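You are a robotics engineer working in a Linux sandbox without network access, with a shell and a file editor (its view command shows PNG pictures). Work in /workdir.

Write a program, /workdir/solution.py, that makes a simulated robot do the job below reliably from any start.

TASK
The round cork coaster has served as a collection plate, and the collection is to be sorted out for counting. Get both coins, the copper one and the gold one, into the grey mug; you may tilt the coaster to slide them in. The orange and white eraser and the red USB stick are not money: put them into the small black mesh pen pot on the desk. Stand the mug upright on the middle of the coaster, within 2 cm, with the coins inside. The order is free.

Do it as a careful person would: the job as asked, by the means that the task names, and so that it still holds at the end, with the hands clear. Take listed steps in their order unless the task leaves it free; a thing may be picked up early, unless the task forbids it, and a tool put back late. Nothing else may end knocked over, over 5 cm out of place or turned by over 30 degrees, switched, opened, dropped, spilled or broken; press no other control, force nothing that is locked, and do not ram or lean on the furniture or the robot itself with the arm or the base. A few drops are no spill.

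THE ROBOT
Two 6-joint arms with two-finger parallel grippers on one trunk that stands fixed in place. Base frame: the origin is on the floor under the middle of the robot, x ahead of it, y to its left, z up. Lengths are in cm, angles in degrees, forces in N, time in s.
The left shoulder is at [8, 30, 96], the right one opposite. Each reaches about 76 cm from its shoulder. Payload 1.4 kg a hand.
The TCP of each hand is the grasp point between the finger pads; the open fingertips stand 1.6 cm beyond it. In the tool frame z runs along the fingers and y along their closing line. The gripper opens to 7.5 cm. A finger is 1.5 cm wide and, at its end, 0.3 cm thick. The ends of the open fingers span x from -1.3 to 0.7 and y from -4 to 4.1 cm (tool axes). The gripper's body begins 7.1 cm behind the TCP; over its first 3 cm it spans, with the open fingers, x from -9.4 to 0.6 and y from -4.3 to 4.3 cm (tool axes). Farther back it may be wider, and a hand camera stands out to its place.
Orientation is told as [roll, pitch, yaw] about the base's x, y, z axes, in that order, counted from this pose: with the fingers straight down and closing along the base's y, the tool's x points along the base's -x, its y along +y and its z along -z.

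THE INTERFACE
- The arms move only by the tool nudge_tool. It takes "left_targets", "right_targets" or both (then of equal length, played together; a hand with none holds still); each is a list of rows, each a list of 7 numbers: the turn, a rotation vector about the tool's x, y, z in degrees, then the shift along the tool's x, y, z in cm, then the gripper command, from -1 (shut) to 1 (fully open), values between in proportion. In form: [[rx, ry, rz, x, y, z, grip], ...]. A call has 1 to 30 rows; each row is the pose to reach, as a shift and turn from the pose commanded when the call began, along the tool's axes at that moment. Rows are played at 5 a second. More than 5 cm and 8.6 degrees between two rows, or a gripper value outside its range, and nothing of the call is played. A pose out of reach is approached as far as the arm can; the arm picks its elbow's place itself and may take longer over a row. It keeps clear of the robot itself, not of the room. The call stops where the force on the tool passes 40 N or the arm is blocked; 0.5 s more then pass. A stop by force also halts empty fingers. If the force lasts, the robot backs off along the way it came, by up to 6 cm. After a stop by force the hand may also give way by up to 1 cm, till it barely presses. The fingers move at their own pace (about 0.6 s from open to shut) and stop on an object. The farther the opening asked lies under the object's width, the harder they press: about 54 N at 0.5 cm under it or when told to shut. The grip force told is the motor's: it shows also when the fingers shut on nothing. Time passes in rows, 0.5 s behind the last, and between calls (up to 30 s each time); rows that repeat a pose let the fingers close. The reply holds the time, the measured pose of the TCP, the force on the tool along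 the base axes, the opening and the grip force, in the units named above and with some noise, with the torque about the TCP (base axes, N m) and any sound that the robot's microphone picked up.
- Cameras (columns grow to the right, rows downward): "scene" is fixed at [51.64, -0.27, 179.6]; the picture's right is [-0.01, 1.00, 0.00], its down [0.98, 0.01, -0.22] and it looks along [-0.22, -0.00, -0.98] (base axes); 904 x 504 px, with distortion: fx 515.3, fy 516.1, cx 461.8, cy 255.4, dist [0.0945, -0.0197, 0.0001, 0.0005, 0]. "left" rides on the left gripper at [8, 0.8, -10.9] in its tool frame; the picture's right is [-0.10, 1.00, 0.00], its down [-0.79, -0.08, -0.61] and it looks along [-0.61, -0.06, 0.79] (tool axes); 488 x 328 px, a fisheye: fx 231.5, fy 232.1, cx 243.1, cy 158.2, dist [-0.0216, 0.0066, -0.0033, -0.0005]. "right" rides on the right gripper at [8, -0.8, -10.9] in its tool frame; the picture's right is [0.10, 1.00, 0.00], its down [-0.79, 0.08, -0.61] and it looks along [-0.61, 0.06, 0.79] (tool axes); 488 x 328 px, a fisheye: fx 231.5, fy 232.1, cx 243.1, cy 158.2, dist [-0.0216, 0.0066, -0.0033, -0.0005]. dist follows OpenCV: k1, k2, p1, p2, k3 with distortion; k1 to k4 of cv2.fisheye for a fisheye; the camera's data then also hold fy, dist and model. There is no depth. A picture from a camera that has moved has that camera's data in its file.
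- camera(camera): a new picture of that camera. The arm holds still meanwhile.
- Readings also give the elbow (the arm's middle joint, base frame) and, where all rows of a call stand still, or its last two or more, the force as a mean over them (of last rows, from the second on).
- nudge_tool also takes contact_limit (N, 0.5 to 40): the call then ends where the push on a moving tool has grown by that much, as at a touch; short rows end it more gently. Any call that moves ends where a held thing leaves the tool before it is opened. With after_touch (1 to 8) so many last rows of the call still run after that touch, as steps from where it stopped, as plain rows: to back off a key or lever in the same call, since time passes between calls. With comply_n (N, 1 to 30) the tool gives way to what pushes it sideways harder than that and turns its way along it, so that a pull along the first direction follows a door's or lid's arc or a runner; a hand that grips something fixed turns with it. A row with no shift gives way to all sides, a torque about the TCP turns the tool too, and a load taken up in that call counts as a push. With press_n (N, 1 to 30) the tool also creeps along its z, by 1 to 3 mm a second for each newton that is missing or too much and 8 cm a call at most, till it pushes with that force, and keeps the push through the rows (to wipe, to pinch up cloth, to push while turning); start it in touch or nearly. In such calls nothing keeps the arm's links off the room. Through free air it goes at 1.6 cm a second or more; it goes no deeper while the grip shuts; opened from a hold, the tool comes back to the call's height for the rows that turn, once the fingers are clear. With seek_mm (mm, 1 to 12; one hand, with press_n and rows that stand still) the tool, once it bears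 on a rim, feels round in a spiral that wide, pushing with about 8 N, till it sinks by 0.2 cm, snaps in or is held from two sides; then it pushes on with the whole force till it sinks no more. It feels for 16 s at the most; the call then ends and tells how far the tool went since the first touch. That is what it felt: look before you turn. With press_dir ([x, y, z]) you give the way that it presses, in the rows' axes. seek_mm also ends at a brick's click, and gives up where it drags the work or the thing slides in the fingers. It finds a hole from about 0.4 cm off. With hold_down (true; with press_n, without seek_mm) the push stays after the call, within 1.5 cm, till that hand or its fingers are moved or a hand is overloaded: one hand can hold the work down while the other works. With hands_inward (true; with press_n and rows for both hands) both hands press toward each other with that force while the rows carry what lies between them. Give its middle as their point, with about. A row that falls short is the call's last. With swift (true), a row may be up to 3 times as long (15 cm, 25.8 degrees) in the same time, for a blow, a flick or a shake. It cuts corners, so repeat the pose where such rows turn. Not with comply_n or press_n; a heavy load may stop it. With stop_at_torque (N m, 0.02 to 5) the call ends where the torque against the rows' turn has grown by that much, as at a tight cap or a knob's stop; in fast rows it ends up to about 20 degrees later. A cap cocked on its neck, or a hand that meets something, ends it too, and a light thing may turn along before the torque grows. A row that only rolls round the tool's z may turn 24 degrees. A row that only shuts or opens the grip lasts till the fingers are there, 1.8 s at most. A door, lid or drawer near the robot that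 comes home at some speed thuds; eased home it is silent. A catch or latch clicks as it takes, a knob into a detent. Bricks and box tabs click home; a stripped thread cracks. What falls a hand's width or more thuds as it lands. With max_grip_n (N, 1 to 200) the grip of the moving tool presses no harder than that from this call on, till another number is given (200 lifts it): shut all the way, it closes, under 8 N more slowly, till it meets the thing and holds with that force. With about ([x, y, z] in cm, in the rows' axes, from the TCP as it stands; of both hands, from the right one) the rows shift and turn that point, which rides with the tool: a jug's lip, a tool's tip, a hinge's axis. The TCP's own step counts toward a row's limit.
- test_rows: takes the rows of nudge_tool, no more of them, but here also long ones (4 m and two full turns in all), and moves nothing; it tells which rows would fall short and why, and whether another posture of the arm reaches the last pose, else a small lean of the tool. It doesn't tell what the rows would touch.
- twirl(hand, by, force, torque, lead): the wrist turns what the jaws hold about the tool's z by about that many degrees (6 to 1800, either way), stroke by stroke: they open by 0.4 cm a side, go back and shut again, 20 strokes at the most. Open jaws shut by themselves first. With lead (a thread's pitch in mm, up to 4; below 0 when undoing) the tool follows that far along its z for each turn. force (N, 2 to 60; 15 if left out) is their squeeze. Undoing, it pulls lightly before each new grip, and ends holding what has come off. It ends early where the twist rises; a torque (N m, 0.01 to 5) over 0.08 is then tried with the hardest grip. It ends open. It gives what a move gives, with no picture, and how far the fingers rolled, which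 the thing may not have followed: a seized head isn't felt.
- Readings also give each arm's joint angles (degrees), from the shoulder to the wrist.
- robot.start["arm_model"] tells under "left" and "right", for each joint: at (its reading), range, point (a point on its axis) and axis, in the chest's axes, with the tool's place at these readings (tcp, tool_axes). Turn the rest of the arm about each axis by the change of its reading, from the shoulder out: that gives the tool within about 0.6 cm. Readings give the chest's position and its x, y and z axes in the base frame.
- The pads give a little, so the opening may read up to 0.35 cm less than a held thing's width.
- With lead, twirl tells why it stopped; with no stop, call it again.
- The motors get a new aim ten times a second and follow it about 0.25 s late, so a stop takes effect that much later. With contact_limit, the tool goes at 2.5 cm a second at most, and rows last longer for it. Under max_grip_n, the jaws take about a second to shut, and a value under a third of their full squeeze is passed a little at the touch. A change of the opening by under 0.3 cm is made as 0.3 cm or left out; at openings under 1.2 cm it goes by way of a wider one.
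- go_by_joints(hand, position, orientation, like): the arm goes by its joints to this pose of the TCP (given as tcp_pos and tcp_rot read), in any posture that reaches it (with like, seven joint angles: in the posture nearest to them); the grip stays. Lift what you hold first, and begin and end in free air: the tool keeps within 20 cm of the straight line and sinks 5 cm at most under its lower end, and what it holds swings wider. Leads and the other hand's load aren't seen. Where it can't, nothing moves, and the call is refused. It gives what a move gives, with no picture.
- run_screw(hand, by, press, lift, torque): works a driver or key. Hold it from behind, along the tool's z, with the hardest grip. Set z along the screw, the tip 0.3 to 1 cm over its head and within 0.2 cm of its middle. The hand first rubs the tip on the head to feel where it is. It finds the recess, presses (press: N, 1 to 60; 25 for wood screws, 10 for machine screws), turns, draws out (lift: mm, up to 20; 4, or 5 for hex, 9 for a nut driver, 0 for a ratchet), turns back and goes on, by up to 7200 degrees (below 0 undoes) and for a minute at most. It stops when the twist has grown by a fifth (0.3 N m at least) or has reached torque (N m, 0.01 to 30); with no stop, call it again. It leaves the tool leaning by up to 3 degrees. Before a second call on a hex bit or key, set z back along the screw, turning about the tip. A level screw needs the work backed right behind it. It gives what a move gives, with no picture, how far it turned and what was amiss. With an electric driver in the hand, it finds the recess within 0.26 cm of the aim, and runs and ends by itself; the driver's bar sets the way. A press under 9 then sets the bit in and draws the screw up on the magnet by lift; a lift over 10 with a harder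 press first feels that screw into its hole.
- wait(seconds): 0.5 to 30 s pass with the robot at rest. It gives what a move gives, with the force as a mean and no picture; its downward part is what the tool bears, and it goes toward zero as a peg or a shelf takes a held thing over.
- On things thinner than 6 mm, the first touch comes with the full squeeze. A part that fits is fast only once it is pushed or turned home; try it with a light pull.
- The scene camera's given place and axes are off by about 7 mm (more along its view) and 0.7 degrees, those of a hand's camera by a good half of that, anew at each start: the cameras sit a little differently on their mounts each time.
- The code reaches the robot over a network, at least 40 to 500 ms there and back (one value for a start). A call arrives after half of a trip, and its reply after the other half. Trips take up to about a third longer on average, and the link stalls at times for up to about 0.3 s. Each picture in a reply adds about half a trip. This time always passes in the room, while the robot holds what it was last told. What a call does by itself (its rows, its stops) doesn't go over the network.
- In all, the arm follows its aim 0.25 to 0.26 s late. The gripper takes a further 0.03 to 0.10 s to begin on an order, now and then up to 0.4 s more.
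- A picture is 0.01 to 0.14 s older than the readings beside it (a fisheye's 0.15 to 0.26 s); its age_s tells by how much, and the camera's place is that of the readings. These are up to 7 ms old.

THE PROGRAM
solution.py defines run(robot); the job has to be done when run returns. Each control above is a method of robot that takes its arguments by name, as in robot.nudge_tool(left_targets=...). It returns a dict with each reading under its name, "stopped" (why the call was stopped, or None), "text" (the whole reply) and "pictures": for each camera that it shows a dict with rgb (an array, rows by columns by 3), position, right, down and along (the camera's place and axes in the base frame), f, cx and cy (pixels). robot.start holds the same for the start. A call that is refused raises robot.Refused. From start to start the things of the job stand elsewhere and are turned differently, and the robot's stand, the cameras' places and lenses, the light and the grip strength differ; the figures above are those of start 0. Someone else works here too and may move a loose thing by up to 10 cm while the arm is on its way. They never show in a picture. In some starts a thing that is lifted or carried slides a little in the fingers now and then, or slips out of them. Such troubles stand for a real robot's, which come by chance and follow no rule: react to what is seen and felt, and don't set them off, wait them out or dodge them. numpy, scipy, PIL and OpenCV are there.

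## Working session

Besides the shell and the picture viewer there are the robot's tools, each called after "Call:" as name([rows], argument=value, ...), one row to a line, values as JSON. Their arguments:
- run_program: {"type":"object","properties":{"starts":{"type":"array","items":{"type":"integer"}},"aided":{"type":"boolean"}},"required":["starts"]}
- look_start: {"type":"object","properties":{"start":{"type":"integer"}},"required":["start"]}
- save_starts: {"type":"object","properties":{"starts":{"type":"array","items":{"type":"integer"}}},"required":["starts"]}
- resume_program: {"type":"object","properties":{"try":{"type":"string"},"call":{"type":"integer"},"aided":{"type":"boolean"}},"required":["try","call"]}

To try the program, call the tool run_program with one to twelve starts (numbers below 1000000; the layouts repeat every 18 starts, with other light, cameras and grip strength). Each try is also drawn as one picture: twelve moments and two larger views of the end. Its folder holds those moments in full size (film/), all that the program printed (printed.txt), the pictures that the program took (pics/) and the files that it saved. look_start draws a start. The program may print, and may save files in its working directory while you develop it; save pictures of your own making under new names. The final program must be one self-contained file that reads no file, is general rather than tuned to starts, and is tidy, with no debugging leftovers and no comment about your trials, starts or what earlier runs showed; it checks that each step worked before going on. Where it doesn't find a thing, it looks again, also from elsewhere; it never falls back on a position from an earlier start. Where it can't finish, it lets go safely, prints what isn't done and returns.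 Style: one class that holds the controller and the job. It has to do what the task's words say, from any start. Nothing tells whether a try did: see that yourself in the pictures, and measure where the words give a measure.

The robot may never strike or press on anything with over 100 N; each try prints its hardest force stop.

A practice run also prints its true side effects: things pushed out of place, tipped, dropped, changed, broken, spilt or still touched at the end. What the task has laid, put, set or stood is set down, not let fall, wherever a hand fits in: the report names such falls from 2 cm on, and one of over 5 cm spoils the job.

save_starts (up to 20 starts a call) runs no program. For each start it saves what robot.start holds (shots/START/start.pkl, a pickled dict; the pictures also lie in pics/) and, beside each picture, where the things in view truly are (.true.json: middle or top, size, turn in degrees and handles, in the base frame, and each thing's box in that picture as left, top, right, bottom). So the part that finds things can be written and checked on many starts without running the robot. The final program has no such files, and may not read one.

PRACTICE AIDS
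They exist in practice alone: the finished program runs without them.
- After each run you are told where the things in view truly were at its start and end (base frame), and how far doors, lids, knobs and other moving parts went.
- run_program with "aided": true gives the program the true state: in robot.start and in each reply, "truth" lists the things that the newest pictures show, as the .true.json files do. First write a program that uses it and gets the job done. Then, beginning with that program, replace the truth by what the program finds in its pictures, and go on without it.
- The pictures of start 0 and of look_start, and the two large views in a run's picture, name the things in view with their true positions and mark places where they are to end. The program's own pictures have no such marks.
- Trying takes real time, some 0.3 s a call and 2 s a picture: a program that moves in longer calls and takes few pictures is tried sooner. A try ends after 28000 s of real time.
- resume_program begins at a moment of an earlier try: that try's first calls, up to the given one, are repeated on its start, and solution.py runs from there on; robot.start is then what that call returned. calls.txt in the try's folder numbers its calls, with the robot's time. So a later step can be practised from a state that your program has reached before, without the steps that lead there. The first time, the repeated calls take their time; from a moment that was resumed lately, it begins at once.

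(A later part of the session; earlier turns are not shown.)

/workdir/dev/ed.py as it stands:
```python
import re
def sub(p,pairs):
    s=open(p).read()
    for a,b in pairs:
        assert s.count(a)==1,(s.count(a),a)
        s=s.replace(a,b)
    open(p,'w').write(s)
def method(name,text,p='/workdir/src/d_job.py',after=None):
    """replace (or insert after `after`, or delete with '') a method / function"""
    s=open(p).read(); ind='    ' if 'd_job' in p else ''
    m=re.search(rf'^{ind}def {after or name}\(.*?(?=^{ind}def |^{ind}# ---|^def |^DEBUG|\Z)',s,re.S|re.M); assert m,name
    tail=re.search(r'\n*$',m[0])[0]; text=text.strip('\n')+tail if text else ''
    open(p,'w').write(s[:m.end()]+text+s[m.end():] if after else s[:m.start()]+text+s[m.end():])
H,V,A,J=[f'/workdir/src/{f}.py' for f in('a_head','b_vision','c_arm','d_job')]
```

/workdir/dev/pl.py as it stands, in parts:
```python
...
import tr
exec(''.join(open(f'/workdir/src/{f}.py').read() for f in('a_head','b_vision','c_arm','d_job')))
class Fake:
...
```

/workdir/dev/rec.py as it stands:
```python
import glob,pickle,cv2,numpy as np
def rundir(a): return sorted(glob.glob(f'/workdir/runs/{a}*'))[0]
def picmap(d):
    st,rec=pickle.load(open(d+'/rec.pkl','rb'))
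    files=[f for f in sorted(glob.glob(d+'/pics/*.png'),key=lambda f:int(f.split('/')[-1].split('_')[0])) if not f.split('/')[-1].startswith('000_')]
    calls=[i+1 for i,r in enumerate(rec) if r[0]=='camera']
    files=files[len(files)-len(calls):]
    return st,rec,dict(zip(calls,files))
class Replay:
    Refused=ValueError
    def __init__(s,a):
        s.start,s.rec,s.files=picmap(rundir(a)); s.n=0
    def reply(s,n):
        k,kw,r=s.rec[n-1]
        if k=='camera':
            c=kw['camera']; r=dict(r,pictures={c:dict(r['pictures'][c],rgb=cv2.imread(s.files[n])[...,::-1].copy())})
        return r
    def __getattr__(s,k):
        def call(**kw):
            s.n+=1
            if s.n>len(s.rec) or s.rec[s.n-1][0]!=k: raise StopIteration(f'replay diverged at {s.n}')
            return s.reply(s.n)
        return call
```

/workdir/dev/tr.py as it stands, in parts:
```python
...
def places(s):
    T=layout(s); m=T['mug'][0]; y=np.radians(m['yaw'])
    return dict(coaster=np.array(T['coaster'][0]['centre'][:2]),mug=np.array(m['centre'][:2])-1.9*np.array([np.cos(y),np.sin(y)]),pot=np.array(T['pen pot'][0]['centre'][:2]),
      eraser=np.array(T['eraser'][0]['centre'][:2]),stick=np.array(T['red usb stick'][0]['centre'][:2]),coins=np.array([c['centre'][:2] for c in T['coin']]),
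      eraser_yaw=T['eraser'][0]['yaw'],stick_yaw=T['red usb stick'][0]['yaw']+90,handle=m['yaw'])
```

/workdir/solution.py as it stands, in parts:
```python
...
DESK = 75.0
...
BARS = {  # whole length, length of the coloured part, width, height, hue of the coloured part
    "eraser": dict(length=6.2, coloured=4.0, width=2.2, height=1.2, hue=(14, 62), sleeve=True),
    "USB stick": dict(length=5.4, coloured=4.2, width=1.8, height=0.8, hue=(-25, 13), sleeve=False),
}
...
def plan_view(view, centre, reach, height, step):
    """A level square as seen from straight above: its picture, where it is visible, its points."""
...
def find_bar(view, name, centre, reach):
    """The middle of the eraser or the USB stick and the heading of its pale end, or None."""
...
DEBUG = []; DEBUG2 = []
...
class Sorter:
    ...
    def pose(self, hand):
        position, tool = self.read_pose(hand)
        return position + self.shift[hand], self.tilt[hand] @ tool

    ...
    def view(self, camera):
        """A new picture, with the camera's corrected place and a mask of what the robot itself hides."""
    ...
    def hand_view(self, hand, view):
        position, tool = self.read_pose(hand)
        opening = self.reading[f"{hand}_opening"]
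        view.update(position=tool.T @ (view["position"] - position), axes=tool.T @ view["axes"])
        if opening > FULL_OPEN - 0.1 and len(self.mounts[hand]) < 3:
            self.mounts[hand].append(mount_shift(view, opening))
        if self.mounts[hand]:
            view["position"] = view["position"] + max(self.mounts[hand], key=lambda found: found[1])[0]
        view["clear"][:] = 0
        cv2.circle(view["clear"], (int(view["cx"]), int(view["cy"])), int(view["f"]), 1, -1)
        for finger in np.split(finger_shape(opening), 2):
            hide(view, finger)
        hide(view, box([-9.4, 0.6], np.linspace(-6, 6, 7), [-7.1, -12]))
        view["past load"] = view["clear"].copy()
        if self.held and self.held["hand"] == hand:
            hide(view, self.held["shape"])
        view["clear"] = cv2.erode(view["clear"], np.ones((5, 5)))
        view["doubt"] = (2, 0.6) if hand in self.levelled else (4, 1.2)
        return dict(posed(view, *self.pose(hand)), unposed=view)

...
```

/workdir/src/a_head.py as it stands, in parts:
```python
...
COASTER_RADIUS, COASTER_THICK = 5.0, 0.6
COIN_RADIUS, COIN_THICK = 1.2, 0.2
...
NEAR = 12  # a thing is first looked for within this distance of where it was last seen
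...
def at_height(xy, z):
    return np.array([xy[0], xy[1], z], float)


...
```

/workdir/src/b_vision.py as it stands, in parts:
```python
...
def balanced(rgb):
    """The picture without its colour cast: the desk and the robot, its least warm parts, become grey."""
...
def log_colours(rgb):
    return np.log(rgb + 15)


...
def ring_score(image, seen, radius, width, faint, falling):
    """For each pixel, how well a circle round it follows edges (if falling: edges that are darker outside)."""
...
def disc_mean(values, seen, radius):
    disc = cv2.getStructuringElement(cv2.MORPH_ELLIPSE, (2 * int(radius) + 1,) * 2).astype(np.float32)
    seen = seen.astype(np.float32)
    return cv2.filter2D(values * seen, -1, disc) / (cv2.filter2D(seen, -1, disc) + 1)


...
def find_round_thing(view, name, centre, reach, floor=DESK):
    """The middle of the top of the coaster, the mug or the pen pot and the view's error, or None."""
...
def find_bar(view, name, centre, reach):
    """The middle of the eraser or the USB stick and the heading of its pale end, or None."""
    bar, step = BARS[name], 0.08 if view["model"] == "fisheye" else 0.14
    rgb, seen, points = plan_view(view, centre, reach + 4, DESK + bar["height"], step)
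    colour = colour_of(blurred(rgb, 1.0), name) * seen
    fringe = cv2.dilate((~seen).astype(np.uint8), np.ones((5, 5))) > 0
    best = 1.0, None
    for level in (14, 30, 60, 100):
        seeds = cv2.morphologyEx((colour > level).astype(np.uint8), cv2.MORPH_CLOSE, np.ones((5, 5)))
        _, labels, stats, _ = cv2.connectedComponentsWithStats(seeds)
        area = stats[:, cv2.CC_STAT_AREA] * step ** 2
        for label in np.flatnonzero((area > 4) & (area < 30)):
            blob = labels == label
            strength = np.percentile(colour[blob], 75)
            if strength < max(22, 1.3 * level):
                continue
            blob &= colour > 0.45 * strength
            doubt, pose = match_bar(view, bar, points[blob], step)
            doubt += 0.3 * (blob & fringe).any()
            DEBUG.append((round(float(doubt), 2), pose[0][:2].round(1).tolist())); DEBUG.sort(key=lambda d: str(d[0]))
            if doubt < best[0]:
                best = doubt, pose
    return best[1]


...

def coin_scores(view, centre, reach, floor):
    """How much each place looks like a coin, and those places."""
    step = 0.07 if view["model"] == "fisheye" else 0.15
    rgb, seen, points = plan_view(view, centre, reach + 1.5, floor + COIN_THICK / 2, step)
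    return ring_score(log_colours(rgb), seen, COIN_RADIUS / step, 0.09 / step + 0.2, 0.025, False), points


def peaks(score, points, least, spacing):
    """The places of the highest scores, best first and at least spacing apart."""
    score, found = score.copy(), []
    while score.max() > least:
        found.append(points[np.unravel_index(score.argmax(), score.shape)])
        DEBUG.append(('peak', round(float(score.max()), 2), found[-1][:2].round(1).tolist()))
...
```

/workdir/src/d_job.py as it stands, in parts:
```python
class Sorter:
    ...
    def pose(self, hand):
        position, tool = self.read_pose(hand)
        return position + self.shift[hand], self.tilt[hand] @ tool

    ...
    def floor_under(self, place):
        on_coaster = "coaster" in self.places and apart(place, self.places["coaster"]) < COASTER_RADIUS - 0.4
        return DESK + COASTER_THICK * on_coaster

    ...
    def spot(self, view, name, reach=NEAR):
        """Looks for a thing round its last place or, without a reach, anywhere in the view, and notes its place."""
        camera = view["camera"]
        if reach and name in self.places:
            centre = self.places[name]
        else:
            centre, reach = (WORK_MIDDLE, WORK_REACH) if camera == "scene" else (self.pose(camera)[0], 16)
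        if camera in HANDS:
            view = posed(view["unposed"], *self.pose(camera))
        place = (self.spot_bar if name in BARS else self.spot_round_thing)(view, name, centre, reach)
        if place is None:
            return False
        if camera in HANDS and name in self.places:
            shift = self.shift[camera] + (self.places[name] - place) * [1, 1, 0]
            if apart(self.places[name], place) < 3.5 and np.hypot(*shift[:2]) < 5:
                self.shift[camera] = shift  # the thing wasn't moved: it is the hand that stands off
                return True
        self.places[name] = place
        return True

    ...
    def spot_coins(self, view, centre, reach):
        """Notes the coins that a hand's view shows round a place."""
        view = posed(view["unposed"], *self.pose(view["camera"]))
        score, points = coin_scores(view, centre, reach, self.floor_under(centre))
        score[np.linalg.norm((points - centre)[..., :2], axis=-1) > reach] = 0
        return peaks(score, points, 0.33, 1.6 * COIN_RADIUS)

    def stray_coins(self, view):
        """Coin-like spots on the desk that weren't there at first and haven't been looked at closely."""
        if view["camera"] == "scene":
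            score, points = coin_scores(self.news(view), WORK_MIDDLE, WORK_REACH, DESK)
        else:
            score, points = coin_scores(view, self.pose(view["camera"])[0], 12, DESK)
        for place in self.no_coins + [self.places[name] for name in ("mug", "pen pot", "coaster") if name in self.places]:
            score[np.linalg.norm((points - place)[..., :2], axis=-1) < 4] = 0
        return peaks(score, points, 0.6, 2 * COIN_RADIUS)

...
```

```bash
cd /workdir && ./lg 012_start8 | cut -c1-135 | head -120; ./lg 012_start14 -m | grep -A9 pull_coaster | cut -c1-130
```

```text
1 <scene> mug: [46.0,-6.8,84.5] 310.00 [(mug,0.87)]
1 <scene> coaster: [36.6,1.6,75.6]  [(coaster,0.96)]
1 <scene> pen pot: [62.4,-29.6,84.8]  [(pen pot,0.62)]
8 <right> coaster: [36.6,1.6,75.6]  sh[1.4,0.2,-0.5] [(coaster,0.96),(share,1.0,[-0.7,1.2,-0.5])]
8 levelled [1.4,0.2,-0.5] [-0.7,1.2,0.0] [('[0.2,-0.0,-0.5]','0.76'),('[0.2,-0.0,-0.4]','0.72')]
8 move_coin
15 <right> coaster: [36.6,1.6,75.6]  sh[1.5,0.1,-0.5] [(coaster,0.97),(share,1.0,[-0.1,-0.1,-0.0])]
15 spot_coins <right> [36.6,1.6,75.6] 4.50 => ([34.9,0.8,75.7],[38.6,1.6,75.7],[39.6,-0.5,75.7])  [(peak,0.6,[34.9,0.8]),(peak,0.59,[38
15 pinch right [34.9,0.8,75.7]
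24 <right> coaster 6: [36.6,1.6,75.6]  sh[1.3,0.0,-0.2] [(coaster,0.96),(share,0.72,[-0.6,-0.4,0.3])]
24 spot_coins <right> [34.9,0.8,75.7] 1.90 => ([34.9,0.7,75.7])  [(peak,0.72,[34.9,0.7])]
24 straddle right coin {[34.9,0.7,77.2] right cost=0.02 y24/l-0/r0} f slack=(0.25,0.45)
31 spot_coins <right> [34.9,0.7,75.7] 1.90 => ([34.9,0.8,75.7])  [(peak,0.42,[34.9,0.8])]
31 => None  [(high,-0.08,[0.36,-0.25])]
31 grasp right coin (1.80,2.70) 200 <(72,3)> pressing=True
35 drop_into right mug 0.70
39 <right> mug: [46.0,-6.8,84.5] 310.00 sh[0.7,0.3,-0.7] [(mug,0.84),(share,0.72,[0.4,0.9,-0.5])]
49 move_coin
56 <right> coaster: [36.6,1.6,75.6]  sh[1.6,0.3,-0.5] [(coaster,0.97),(share,1.0,[-0.1,-0.2,0.2])]
56 spot_coins <right> [36.6,1.6,75.6] 4.50 => ([38.6,1.7,75.7],[39.6,-0.5,75.7])  [(peak,0.62,[38.6,1.7]),(peak,0.35,[39.6,-0.5])]
56 pinch right [38.6,1.7,75.7]
65 <right> coaster 6: [36.6,1.6,75.6]  sh[0.7,0.1,-0.4] [(coaster,0.96),(share,0.8,[-0.3,-0.3,0.1])]
65 spot_coins <right> [38.6,1.7,75.7] 1.90 => ([38.7,1.8,75.7])  [(peak,0.73,[38.7,1.8])]
65 straddle right coin {[38.7,1.8,77.2] right cost=0.40 y89/l-0/r0} f slack=(0.25,0.45)
72 spot_coins <right> [38.7,1.8,75.7] 1.90 => ([38.6,1.8,75.7])  [(peak,0.64,[38.6,1.8])]
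72 => None  [(high,-0.12,[0.22,0.18])]
72 grasp right coin (1.80,2.70) 200 <(72,3)> pressing=True
76 drop_into right mug 0.70
80 <right> mug: [46.0,-6.8,84.5] 310.00 sh[0.4,-0.0,-0.4] [(mug,0.69),(share,0.68,[-0.5,0.8,-0.2])]
88 place_mug
92 <scene> coaster: [37.2,1.4,75.6]  [(coaster,0.96)]
96 <right> mug: [46.0,-6.8,84.5] 310.00 sh[0.9,0.2,-0.7] [(mug,0.9),(share,1.0,[0.7,-0.2,-0.3])]
103 grasp right mug (0.10,1.50) 200 <(72,3)>
106 carry right [36.1,5.6,86.5] y-0/l22/r-0
110 <right> coaster: [37.2,1.4,75.6]  sh[1.3,0.1,-0.7] [(coaster,0.85),(share,0.51,[0.3,0.0,0.0])]
112 set_down right 3.00
116 place_mug
119 <scene> mug: [36.2,1.5,85.1] 310.00 [(mug,0.82)]
126 <left> mug: [36.2,1.5,85.1] 310.00 sh[1.0,1.6,-0.5] [(mug,0.79),(share,0.98,[0.0,1.8,-0.5])]
126 levelled [1.0,1.6,-0.5] [0.0,1.8,0.0] [('[-0.3,0.1,-0.0]','0.61'),('[-0.3,0.1,-0.0]','0.62')]
130 <left> mug: [36.2,1.5,85.1] 310.00 sh[1.0,1.6,-0.7] [(mug,0.85),(share,0.84,[0.0,0.4,-0.2])]
137 grasp left mug (0.10,1.50) 200 <(72,3)>
140 carry left [36.0,5.8,86.6] y1/l22/r0
144 <left> coaster: [37.2,1.6,75.6]  sh[1.9,0.7,-0.6] [(coaster,0.84),(share,0.46,[0.3,-0.1,0.2])]
148 set_down left 3.00
151 place_mug
154 <scene> mug: [36.0,2.1,85.1] 300.00 [(mug,0.8)]
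154 <scene> coaster: [36.2,2.6,75.6]  [(coaster,0.93)]
158 <left> mug: [36.0,2.1,85.1] 300.00 sh[1.1,1.4,-0.6] [(mug,0.86),(share,0.86,[0.3,0.1,-0.0])]
162 grasp left mug (0.10,1.50) 200 <(72,3)>
165 carry left [35.1,6.9,86.5] y2/l22/r0
169 <left> coaster: [36.2,2.6,75.6]  sh[1.8,0.7,-0.5] [(coaster,0.91),(share,0.48,[0.2,-0.2,0.1])]
170 set_down left 3.00
174 place_mug
177 <scene> mug: [35.3,3.3,85.1] 300.00 [(mug,0.82)]
177 <scene> coaster: [35.4,3.4,75.6]  [(coaster,0.92)]
177 stow eraser
178 <scene> eraser: [61.6,-6.8,75.6] 44.00 [(0.4,[61.6,-6.8])]
183 <right> eraser: NO  [(1.01,[61.9,-6.6])]
183 !!! the right hand doesn't see the eraser
183 stow eraser
191 <right> eraser: [61.6,-6.7,75.6] 51.00 sh[1.0,0.1,-0.7] [(0.87,[61.9,-6.7])]
201 <right> eraser: [61.6,-6.7,75.6] 52.00 sh[0.6,0.3,-0.7] [(0.5,[62.0,-6.9])]
201 straddle right eraser {[61.3,-7.2,76.7] width=2.20 right cost=1.01 y52/l28/r-0} f (0.90,0.70)
208 <right> eraser 4: [61.6,-6.7,75.6] 56.00 sh[0.7,0.3,-0.6] [(0.87,[61.5,-6.7])]
208 => None  [(high,-0.15,[0.38,0.26])]
208 grasp right eraser (0.80,3.00) 25 <(12,3)>
211 drop_into right pen pot 0.90
215 <right> pen pot: [62.4,-29.6,84.8]  sh[-0.2,0.8,-0.1] [(pen pot,0.54),(share,0.38,[0.4,1.2,0.5])]
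215 => None  [(2.33,[62.0,-7.2]),(2.34,[61.9,-7.1]),(2.36,[61.9,-7.1])]
221 stow eraser
226 <scene> eraser: NO
226 <scene> eraser None: [62.8,-30.4,75.6] 177.00 [(0.76,[62.8,-30.4])]
226 stow USB stick
227 <scene> USB stick: [50.5,-18.2,75.4] 56.00 [(0.4,[50.5,-18.2])]
231 <right> USB stick: [50.5,-18.2,75.4] 64.00 sh[1.3,0.3,-0.1] [(0.34,[49.0,-17.6])]
242 <right> USB stick: [50.5,-18.2,75.4] 62.00 sh[0.4,-0.1,-0.1] [(0.49,[51.3,-17.9])]
242 straddle right USB stick {[50.4,-18.4,76.7] width=1.80 right cost=0.04 y62/l12/r0} f (0.90,0.70)
247 <right> USB stick 4: [50.5,-18.2,75.4] 62.00 sh[0.4,-0.0,-0.1] [(0.9,[50.6,-18.3])]
247 => None  [(high,0.03,[0.38,0.29])]
247 grasp right USB stick (0.40,2.60) 25 <(12,3)>
250 drop_into right pen pot 0.90
255 <right> pen pot: [62.6,-29.6,84.8]  sh[-0.7,0.3,0.4] [(pen pot,0.49),(share,0.32,[-0.4,0.2,0.5])]
255 => None  [(1.09,[50.5,-18.4]),(2.05,[50.2,-18.7])]
264 stow USB stick
268 <scene> USB stick: NO  [(1.33,[61.9,-31.8])]
268 <scene> USB stick None: NO  [(1.42,[61.9,-31.8])]
268 in_pot <scene> USB stick
268 => True  [(area,np.float64(5.8))]
58 pull_coaster left
58 workable {[25.0,11.4,77.2] left cost=0.34 y-60/l-0/r0} pull the coaster clear =>
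58 travel left [25.0,11.4,78.8] y-60/l-0/r0
59 . l 15r  -> [24.4,10.6,90.5] [-0.5,-1.4,-59.3] w=1.48 F=[-0.1,0.0,0.3]
59 lower left [25.0,11.4,78.8] y-60/l-0/r0 within=2.00
60 . l 2r  -> [24.7,10.3,89.2] [-0.9,-1.5,-59.8] w=1.48 F=[-0.7,0.6,1.8]
61 . l 2r  -> [24.5,10.6,87.2] [-0.9,-0.9,-60.6] w=1.48 F=[-3.7,3.4,-0.8]
62 . l 2r  -> [24.5,10.5,85.6] [-0.9,-1.3,-60.3] w=1.48 F=[-1.3,0.3,1.5]
63 . l 2r  -> [24.5,10.4,83.8] [-0.9,-1.2,-60.2] w=1.48 F=[2.3,-1.1,0.2]
64 . l 2r  -> [24.5,10.5,82.3] [-1.0,-0.8,-60.0] w=1.48 F=[0.3,0.2,1.4]
```

```bash
cd /workdir && ./lg 012_start8 135 151 -m | grep '\. \|set_d\|grasp' | cut -c1-120; ./lg 012_start8 162 174 -m | grep '\. \|set_d\|grasp' | cut -c1-120; ./lg 012_start14 68 80 -m | grep '\. \|coaster' | cut -c1-120; ./sheet 012_start8 183 208 215 247 255 144
```

```text
135 . l 2r  -> [34.5,3.6,86.8] [0.1,-24.6,1.6] w=3.6 F=[-3.0,2.9,1.2]
136 . l 2r  -> [34.7,3.6,85.4] [-0.1,-24.7,1.8] w=3.6 F=[-0.6,-1.3,2.1]
137 . l 1r  -> [34.5,3.6,84.8] [0.1,-24.5,1.6] w=3.6 F=[0.8,-1.5,2.1]
137 grasp left mug (0.10,1.50) 200 <(72,3)>
138 . l 2r {'max_grip_n': 200} -> [34.5,3.6,84.7] [0.3,-24.4,1.5] w=0.59 F=[-0.6,0.9,2.4]
139 . l 3r  -> [33.5,4.6,85.7] [3.3,-21.9,0.4] w=0.59 F=[0.2,1.7,-6.2]
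140 . l 2r  -> [34.2,3.6,87.8] [0.4,-24.4,1.3] w=0.59 F=[1.0,-0.4,-4.6]
141 . l 1r  -> [34.9,3.9,87.8] [0.1,-24.9,1.4] w=0.59 F=[-1.6,0.8,-3.4]
142 . l 1r  -> [35.2,4.2,87.6] [-0.1,-24.4,1.9] w=0.59 F=[-3.8,2.2,-2.7]
145 . l 2r  -> [34.4,5.0,85.6] [0.3,-24.2,1.7] w=0.59 F=[1.4,-3.8,-4.1]
146 . l 1r  -> [34.1,5.1,85.8] [-0.2,-24.2,1.2] w=0.59 F=[2.3,-4.2,-4.1]
147 . l 1r  -> [33.9,5.3,85.7] [0.3,-23.7,1.2] w=0.59 F=[-0.8,-0.4,-5.2]
148 . l 1r  -> [34.0,5.2,86.0] [-0.1,-24.2,1.8] w=0.59 F=[0.1,-1.8,-4.4]
148 set_down left 3.00
149 . l 14r {'press_n': 3} -> [34.5,4.7,84.7] [-1.6,-25.5,2.4] w=0.59 F=[0.4,0.1,3.8]
150 . l 2r  -> [35.1,4.2,84.8] [-3.1,-26.7,3.2] w=3.56 F=[-1.8,2.2,0.5]
151 . l 4r  -> [35.0,4.3,87.9] [-2.6,-26.2,3.1] w=3.56 F=[0.3,-0.5,-1.4]
162 . l 2r  -> [34.3,4.3,84.8] [-0.7,-24.8,2.3] w=3.56 F=[-1.7,1.9,1.3]
162 grasp left mug (0.10,1.50) 200 <(72,3)>
163 . l 2r {'max_grip_n': 200} -> [34.1,4.4,84.5] [-0.3,-24.4,2.2] w=0.59 F=[-1.5,2.4,1.5]
164 . l 3r  -> [33.2,5.4,85.6] [3.0,-21.6,0.9] w=0.59 F=[0.3,0.7,-7.1]
165 . l 3r  -> [33.9,4.6,87.6] [-0.1,-24.4,1.9] w=0.59 F=[3.4,-2.0,-4.7]
166 . l 1r  -> [34.1,4.9,87.5] [-0.6,-24.8,1.9] w=0.59 F=[4.6,-7.6,-3.7]
167 . l 1r  -> [33.9,5.5,87.1] [-0.4,-24.2,2.2] w=0.59 F=[1.4,-2.2,-4.2]
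170 . l 1r  -> [33.4,6.2,85.7] [-0.3,-24.2,2.2] w=0.59 F=[1.8,-4.6,-3.6]
170 set_down left 3.00
171 . l 14r {'press_n': 3} -> [33.8,5.9,84.5] [-1.5,-25.2,2.7] w=0.59 F=[-1.7,-0.1,2.5]
172 . l 2r  -> [34.4,5.3,84.7] [-3.2,-26.4,3.7] w=3.6 F=[-1.2,0.5,1.1]
173 . l 4r  -> [34.3,5.5,87.6] [-2.7,-25.9,3.5] w=3.6 F=[2.7,-3.2,-2.5]
174 . l 1r  -> [34.4,5.4,88.6] [-3.3,-26.5,3.7] w=3.6 F=[-0.4,0.9,-2.4]
68 . l 12r {'press_n': 4} -> [26.4,11.0,77.3] [-2.8,1.1,-59.3] w=1.48 F=[-5.1,1.8,6.3]
69 . l 3r  -> [27.2,10.9,78.9] [-1.9,0.1,-59.5] w=1.48 F=[-0.4,-0.4,-4.9]
70 . l 2r  -> [26.8,11.1,80.4] [-2.1,0.4,-59.6] w=1.48 F=[1.1,-1.8,-2.0]
70 home_in left f f look at the coaster
70 workable {[22.0,11.4,90.0] left cost=0.22 y-49/l-0/r0} look at the coaster =>
71 . l 9r  -> [21.5,10.7,90.6] [-1.2,-0.3,-49.6] w=1.48 F=[3.4,-3.0,0.9]
72 notice_moves coaster pen pot mug => ()  [(mug,0.82),(coaster,0.19),(pen pot,0.6)]
74 <left> coaster: [22.0,11.4,75.6]  sh[-1.5,0.7,-0.3] [(coaster,0.94),(share,1.0,[-0.1,0.3,0.1])]
74 workable {[22.0,11.4,90.0] left cost=0.06 y-49/l-0/r0} look at the coaster =>
75 . l 4r  -> [21.4,10.1,89.4] [-0.1,-1.8,-68.2] w=3.69 F=[0.6,-0.1,1.0]
76 . l 2r  -> [21.2,10.2,87.7] [-0.2,-1.5,-69.3] w=3.69 F=[0.6,1.0,1.7]
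77 . l 2r  -> [21.4,10.3,85.9] [-0.2,-1.1,-69.2] w=3.69 F=[0.8,-1.9,1.4]
78 . l 2r  -> [21.3,10.3,84.3] [-0.2,-1.1,-69.2] w=3.69 F=[-0.5,-0.1,1.8]
79 . l 2r  -> [21.4,10.3,82.8] [-0.2,-1.0,-69.2] w=3.69 F=[-0.1,-1.1,1.7]
80 . l 2r  -> [21.2,10.3,81.2] [-0.5,-1.1,-69.2] w=3.69 F=[-0.1,0.6,1.9]
```

View /workdir/dev/v.png

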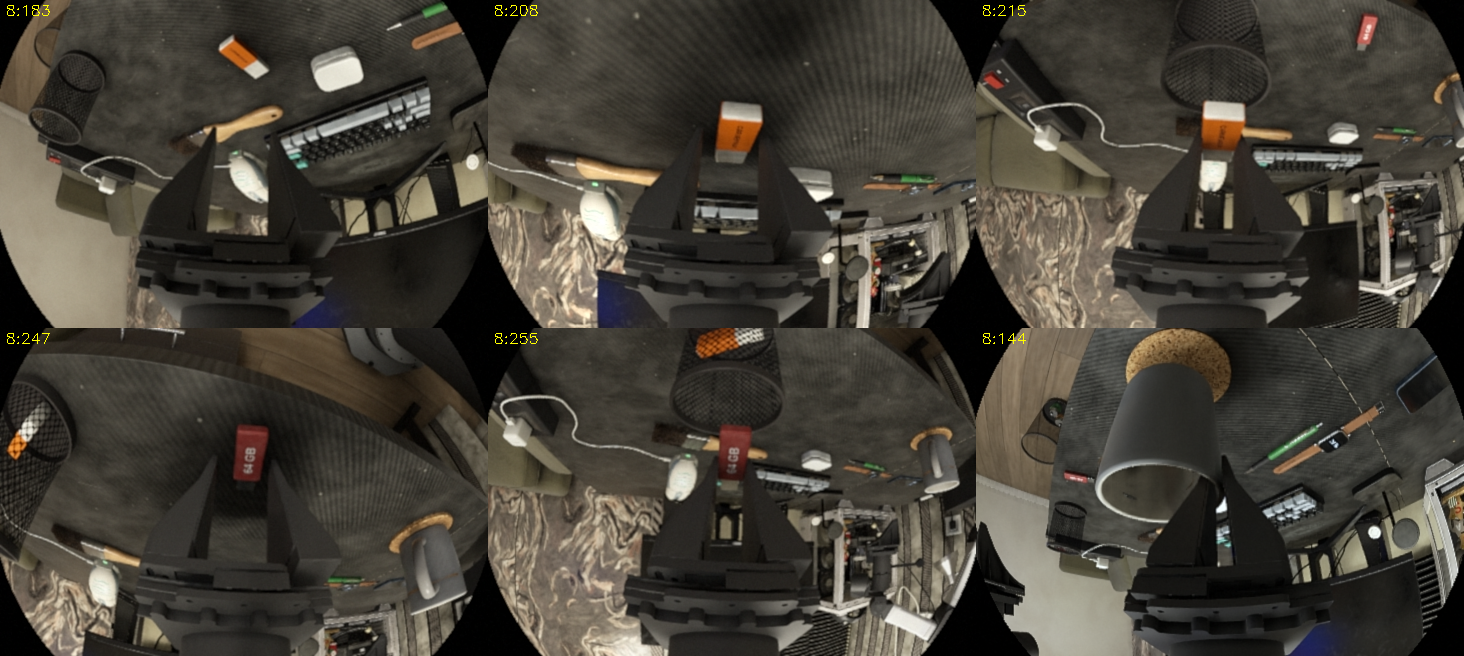

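```bash
cd /workdir && cat > dev/cache.py <<'E'
# replay runs with their own code, and store every hand view given to spot / spot_coins
import sys,os,io,contextlib; sys.path.insert(0,'/workdir/dev')
from rec import *
for d in sorted(glob.glob('/workdir/runs/0[1-9]*')):
    if os.path.exists(d+'/views.pkl') or not os.path.exists(d+'/rec.pkl') or d<'/workdir/runs/012': continue
    G={}; exec(open(d+'/solution.py').read(),G); S=G['Sorter']; out=[]; R=Replay(d.split('/')[-1])
    def hook(name):
        f=getattr(S,name)
        def g(self,view,*a,**k):
            if view['camera']!='scene':
                v=G['posed'](view['unposed'],*self.pose(view['camera'])); v={x:y for x,y in v.items() if x not in('past load',)}
                out.append(dict(kind=name,n=R.n,args=a,view=dict(v,rgb=v['rgb'].astype(np.float16),clear=v['clear'].astype(np.uint8)),places=dict(self.places),pose=self.pose(view['camera']),inmug=self.coins_in_mug))
            return f(self,view,*a,**k)
        setattr(S,name,g)
    hook('spot'); hook('spot_coins')
    try:
        with contextlib.redirect_stdout(io.StringIO()): G['run'](R,'/tmp/replay.txt')
    except Exception as e: print(d,repr(e))
    pickle.dump(out,open(d+'/views.pkl','wb')); print(d,len(out),R.n)
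E
cat > dev/vv.py <<'E'
import sys,glob,pickle; sys.path.insert(0,'/workdir/dev')
exec(''.join(open(f'/workdir/src/{f}.py').read() for f in('a_head','b_vision','c_arm')))
def views(kind,pat='0*'):
    for f in sorted(glob.glob(f'/workdir/runs/{pat}/views.pkl')):
        for e in pickle.load(open(f,'rb')):
            if e['kind']==kind or e['kind']=='spot' and e['args'][0] in kind:
                v=e['view']; e['view']=dict(v,rgb=v['rgb'].astype(np.float32),clear=v['clear'].astype(np.float32)); e['tag']=f.split('/')[-2].replace('_start','/')+':%d'%e['n']; yield e
def tile(ims,n,name='/workdir/dev/v.png'):
    while len(ims)%n: ims.append(ims[0]*0)
    cv2.imwrite(name,np.vstack([np.hstack(ims[i:i+n]) for i in range(0,len(ims),n)])[...,::-1])
E
python3 dev/cache.py; cat > dev/vb.py <<'E'
from vv import *
ims=[]
for e in views(tuple(BARS)):
    n=e['args'][0]; DEBUG.clear(); r=find_bar(e['view'],n,e['places'][n],12); d=DEBUG[0] if DEBUG else (9,0)
    rgb,seen,pts=plan_view(e['view'],np.array(d[1]) if d[1] else e['places'][n],5,DESK+BARS[n]['height'],.08)
    im=np.clip(rgb*1.3,0,255).astype(np.uint8); im[~seen]//=3; im=im.copy(); cv2.putText(im,f"{e['tag'][4:]} {d[0]}",(2,12),0,.4,(255,255,0)); ims.append(im)
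tile(ims,10)
E
python3 dev/vb.py
```

```text
/workdir/runs/012_start14 27 220
/workdir/runs/012_start2 24 192
/workdir/runs/012_start8 29 268
```

View /workdir/dev/v.png

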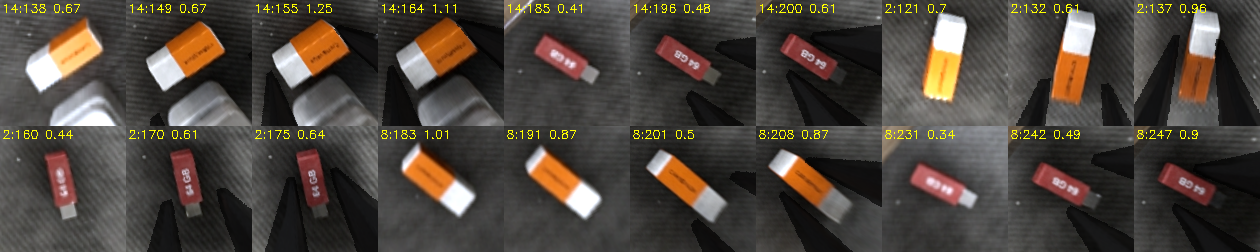

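```bash
cd /workdir && ./lg 012_start14 149 166 -m | grep -v 'spot\|notice\|travel' | cut -c1-125; cat > dev/vc.py <<'E'
from vv import *
ims=[]
for e in views('spot_coins',sys.argv[1] if len(sys.argv)>1 else '0*'):
    c,reach=e['args']; v=e['view']; cc=e['places']['coaster']
    if len(sys.argv)>2 and (reach>3)!=(sys.argv[2]=='far'): continue
    sc,pts=coin_scores(v,cc,5,75.6); sc[np.linalg.norm((pts-cc)[...,:2],axis=-1)>4.5]=0; DEBUG.clear(); peaks(sc,pts,.1,1.9); s=[d[1] for d in DEBUG[:3]]
    rgb,seen,_=plan_view(v,cc,5.3,75.7,.075); im=np.clip(rgb*1.2,0,255).astype(np.uint8); im[~seen]//=3; im=im.copy()
    cv2.putText(im,f"{e['tag'][4:]} n{2-e['inmug']}",(2,12),0,.4,(255,255,255)); cv2.putText(im,' '.join(map(str,s)),(2,138),0,.4,(255,255,255)); ims.append(im)
tile(ims,9)
E
python3 dev/vc.py
```

```text
149 <right> eraser: [55.5,2.1,75.6] 304.00 sh[0.6,0.1,-0.6] [(0.67,[55.5,2.0])]
149 workable {[55.2,1.8,76.7] width=6.20 right cost=2.01 y34/l24/r0} take the eraser =>
149 straddle right eraser {[55.2,1.8,76.7] width=6.20 right cost=2.01 y34/l24/r0} f (0.45,0.70)
150 . r 1r  -> [54.2,1.3,77.4] [-1.3,-22.7,34.2] w=7.49 F=[11.2,8.0,-2.3]
151 . r 1r  -> [54.6,1.8,79.1] [-1.1,-24.1,34.4] w=7.49 F=[11.8,7.1,-2.4]
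152 . r 1r  -> [54.5,1.7,78.8] [-1.0,-23.8,34.3] w=7.49 F=[6.3,3.5,-1.2]
153 . r 10r {'press_n': 3} -> [55.0,2.0,77.5] [-1.1,-25.7,34.3] w=7.49 F=[0.4,0.6,0.9]
155 <right> eraser 4: NO  [(1.25,[55.2,1.9])]
156 . r 2r  -> [54.7,1.7,77.8] [-1.0,-24.6,34.3] w=7.49 F=[0.8,0.6,-1.4]
157 . r 2r  -> [55.2,2.1,79.4] [-0.9,-25.6,34.5] w=7.49 F=[-5.2,-2.7,-0.9]
158 . r 1r  -> [54.4,1.6,78.5] [-1.0,-23.7,34.6] w=7.49 F=[8.3,5.2,-0.9]
159 . r 1r  -> [54.3,1.6,78.7] [-1.1,-23.6,34.6] w=7.49 F=[11.5,7.1,-0.8]
160 . r 1r  -> [54.7,1.9,79.9] [-0.9,-24.7,34.3] w=7.49 F=[-9.3,-6.0,0.1]
161 . r 1r  -> [54.5,1.7,79.4] [-0.9,-24.2,34.4] w=7.49 F=[-1.9,-1.6,-0.6]
162 . r 10r {'press_n': 3} -> [54.8,1.9,77.2] [-1.0,-24.9,34.3] w=7.49 F=[0.8,0.6,1.5]
162 => None  [(high,0.2,[0.51,0.1])]
164 <right> eraser 4: NO  [(1.11,[55.5,2.2])]
164 => None  [(high,-0.28,[0.28,0.04])]
164 grasp right eraser (0.80,7.00) 25 <(12,3)>
165 . r 2r {'max_grip_n': 25} -> [54.8,2.0,77.1] [-0.8,-25.0,34.1] w=6.14 F=[5.9,2.6,2.3]
166 . r 3r  -> [54.1,1.6,77.8] [-0.8,-22.9,34.2] w=6.14 F=[-7.2,-4.9,-2.0]
```

View /workdir/dev/v.png

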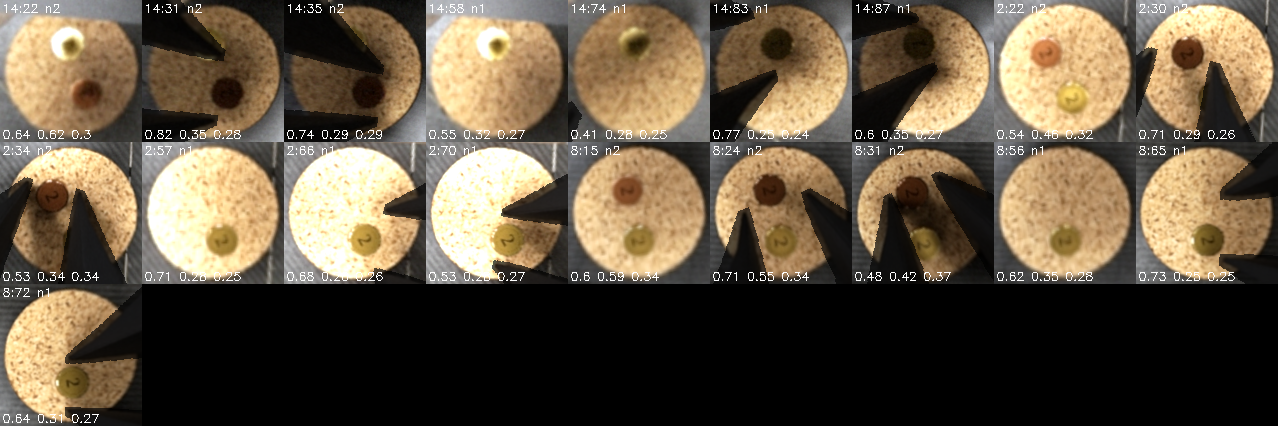

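```bash
cd /workdir && python3 - <<'E'
import sys; sys.path.insert(0,'dev')
from ed import *
method('coin_scores','''
def coin_scores(view, centre, reach, floor):
    """How much each place looks like a coin, by a round outline and a colour unlike its surround, and those places."""
    step = 0.07 if view["model"] == "fisheye" else 0.15
    rgb, seen, points = plan_view(view, centre, reach + 1.5, floor + COIN_THICK / 2, step)
    colours = log_colours(rgb)
    outline = ring_score(colours, seen, COIN_RADIUS / step, 0.09 / step + 0.2, 0.025, False)
    inner, outer = (np.dstack([disc_mean(colours[..., k], seen, share * COIN_RADIUS / step) for k in range(3)])
                    for share in (0.9, 1.5))
    contrast = 0.6 * np.abs((inner - outer).mean(-1)) + np.ptp(inner - outer, axis=-1)
    return outline * np.clip(contrast / 0.09, 0.3, 1), points
''',p=V)
sub(V,[("""    best = 1.0, None
    for level""","""    best = 1.5 if view["model"] == "fisheye" and reach <= NEAR else 1.0, None
    for level"""),("doubt += 0.3 * (blob & fringe).any()","doubt += 0.3 * (reach > NEAR and (blob & fringe).any())"),
("return cv2.filter2D(values * seen, -1, disc) / (cv2.filter2D(seen, -1, disc) + 1)","return cv2.filter2D(values * seen, -1, disc) / np.maximum(cv2.filter2D(seen, -1, disc), 1)")])
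E
python3 dev/vc.py
```

```text
(no output)
```

View /workdir/dev/v.png

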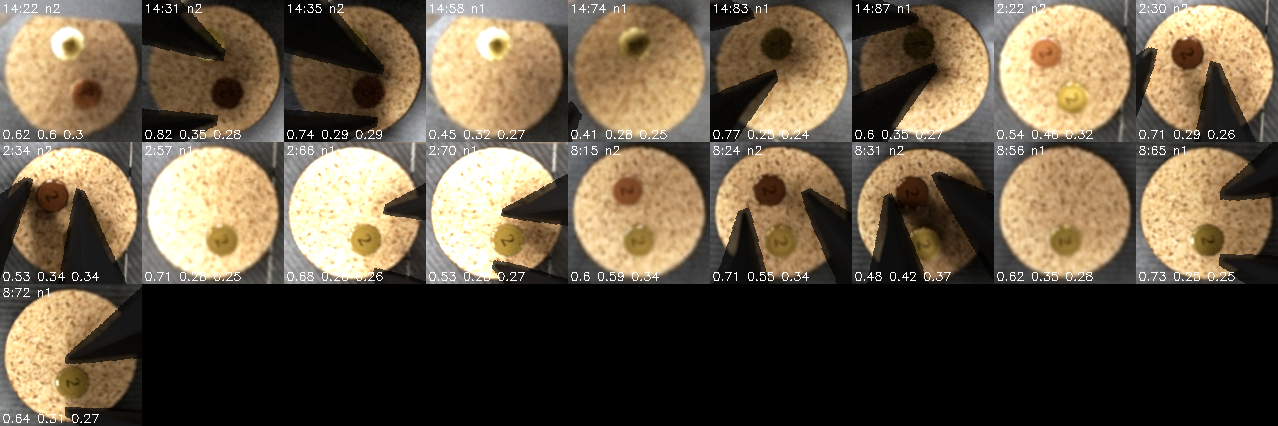

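```bash
cd /workdir && python3 - <<'E'
import sys; sys.path.insert(0,'dev')
from ed import *
sub(V,[("def coin_scores(view, centre, reach, floor):","def coin_scores(view, centre, reach, coaster=None):"),
('''    """How much each place looks like a coin, by a round outline and a colour unlike its surround, and those places."""''',
'''    """How much each place on the desk, or on the coaster if given, looks like a coin, and those places."""'''),
("""    rgb, seen, points = plan_view(view, centre, reach + 1.5, floor + COIN_THICK / 2, step)
""","""    floor = DESK if coaster is None else coaster[2]
    rgb, seen, points = plan_view(view, centre, reach + 2, floor + COIN_THICK / 2, step)
    if coaster is not None:
        seen &= np.linalg.norm(points - coaster, axis=-1) < COASTER_RADIUS - 0.35
""")])
sub(J,[("coin_scores(view, centre, reach, self.floor_under(centre))","""coin_scores(view, centre, reach, self.places["coaster"] if on_coaster else None)"""),
("""        score, points = coin_scores(view, centre, reach, self""","""        on_coaster = self.floor_under(centre) > DESK
        score, points = coin_scores(view, centre, reach, self"""),("WORK_REACH, DESK)","WORK_REACH)"),("[0], 12, DESK)","[0], NEAR)"),
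("return peaks(score, points, 0.33, 1.6","return peaks(score, points, 0.28, 1.6")])
sub('dev/vc.py',[("coin_scores(v,cc,5,75.6)","coin_scores(v,cc,5,cc)"),("ims.append(im)","ims.append(im); print(e['tag'],2-e['inmug'],s,end=' | ')")])
E
python3 dev/vc.py
```

```text
012/14:22 2 [0.63, 0.62, 0.21] | 012/14:31 2 [0.82, 0.35, 0.25] | 012/14:35 2 [0.74, 0.33, 0.2] | 012/14:58 1 [0.46, 0.15, 0.11] | 012/14:74 1 [0.41, 0.17] | 012/14:83 1 [0.76, 0.23, 0.19] | 012/14:87 1 [0.6, 0.22, 0.22] | 012/2:22 2 [0.54, 0.46, 0.24] | 012/2:30 2 [0.71, 0.27, 0.25] | 012/2:34 2 [0.53, 0.34, 0.27] | 012/2:57 1 [0.71, 0.22, 0.19] | 012/2:66 1 [0.69, 0.19, 0.15] | 012/2:70 1 [0.53, 0.19, 0.18] | 012/8:15 2 [0.6, 0.59, 0.22] | 012/8:24 2 [0.72, 0.55, 0.25] | 012/8:31 2 [0.47, 0.41, 0.36] | 012/8:56 1 [0.62, 0.24, 0.18] | 012/8:65 1 [0.73, 0.19, 0.16] | 012/8:72 1 [0.63, 0.23, 0.16] | 
```

```bash
cd /workdir && cat > dev/vm.py <<'E'
from vv import *
from rec import *
import re
ims=[]
for d in sorted(glob.glob('/workdir/runs/01[1-9]*')+glob.glob('/workdir/runs/0[2-9]*'))[-int(sys.argv[1]):]:
    R=Replay(d.split('/')[-1]); L=open(d+'/log.txt').read()
    marks=[1]+[int(m[1]) for m in re.finditer(r'\[ *(\d+) +\d+\] +drop_into \w+ mug',L)]
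    mug=None
    for k,n0 in enumerate(marks[:3]):
        # first scene picture of the survey that follows
        m=[int(x[1]) for x in re.finditer(r'\[ *(\d+) +\d+\] +survey',L) if int(x[1])>=n0 or k==0][0]
        n=next(i for i in sorted(R.files) if i>m and 'scene' in R.files[i]); p=R.reply(n)['pictures']['scene']
        v=dict(p,rgb=balanced(p['rgb']),position=np.array(p['position']),axes=np.column_stack([p[k] for k in('right','down','along')]),clear=np.ones(p['rgb'].shape[:2],np.float32),doubt=(0,0)); v['pivot']=v['position']
        import tr; P=tr.places(int(d.split('start')[1])); f=find_round_thing(v,'mug',P['mug'],12); mug=f[0] if f else at_height(P['mug'],0)
        rgb,seen,pts=plan_view(v,mug,5,75.9,.1); im=np.clip(rgb,0,255).astype(np.uint8).copy(); cv2.putText(im,d.split('start')[1],(2,12),0,.4,(255,255,0)); ims.append(im)
tile(ims,15)
E
python3 dev/vm.py 5
```

```text
(no output)
```

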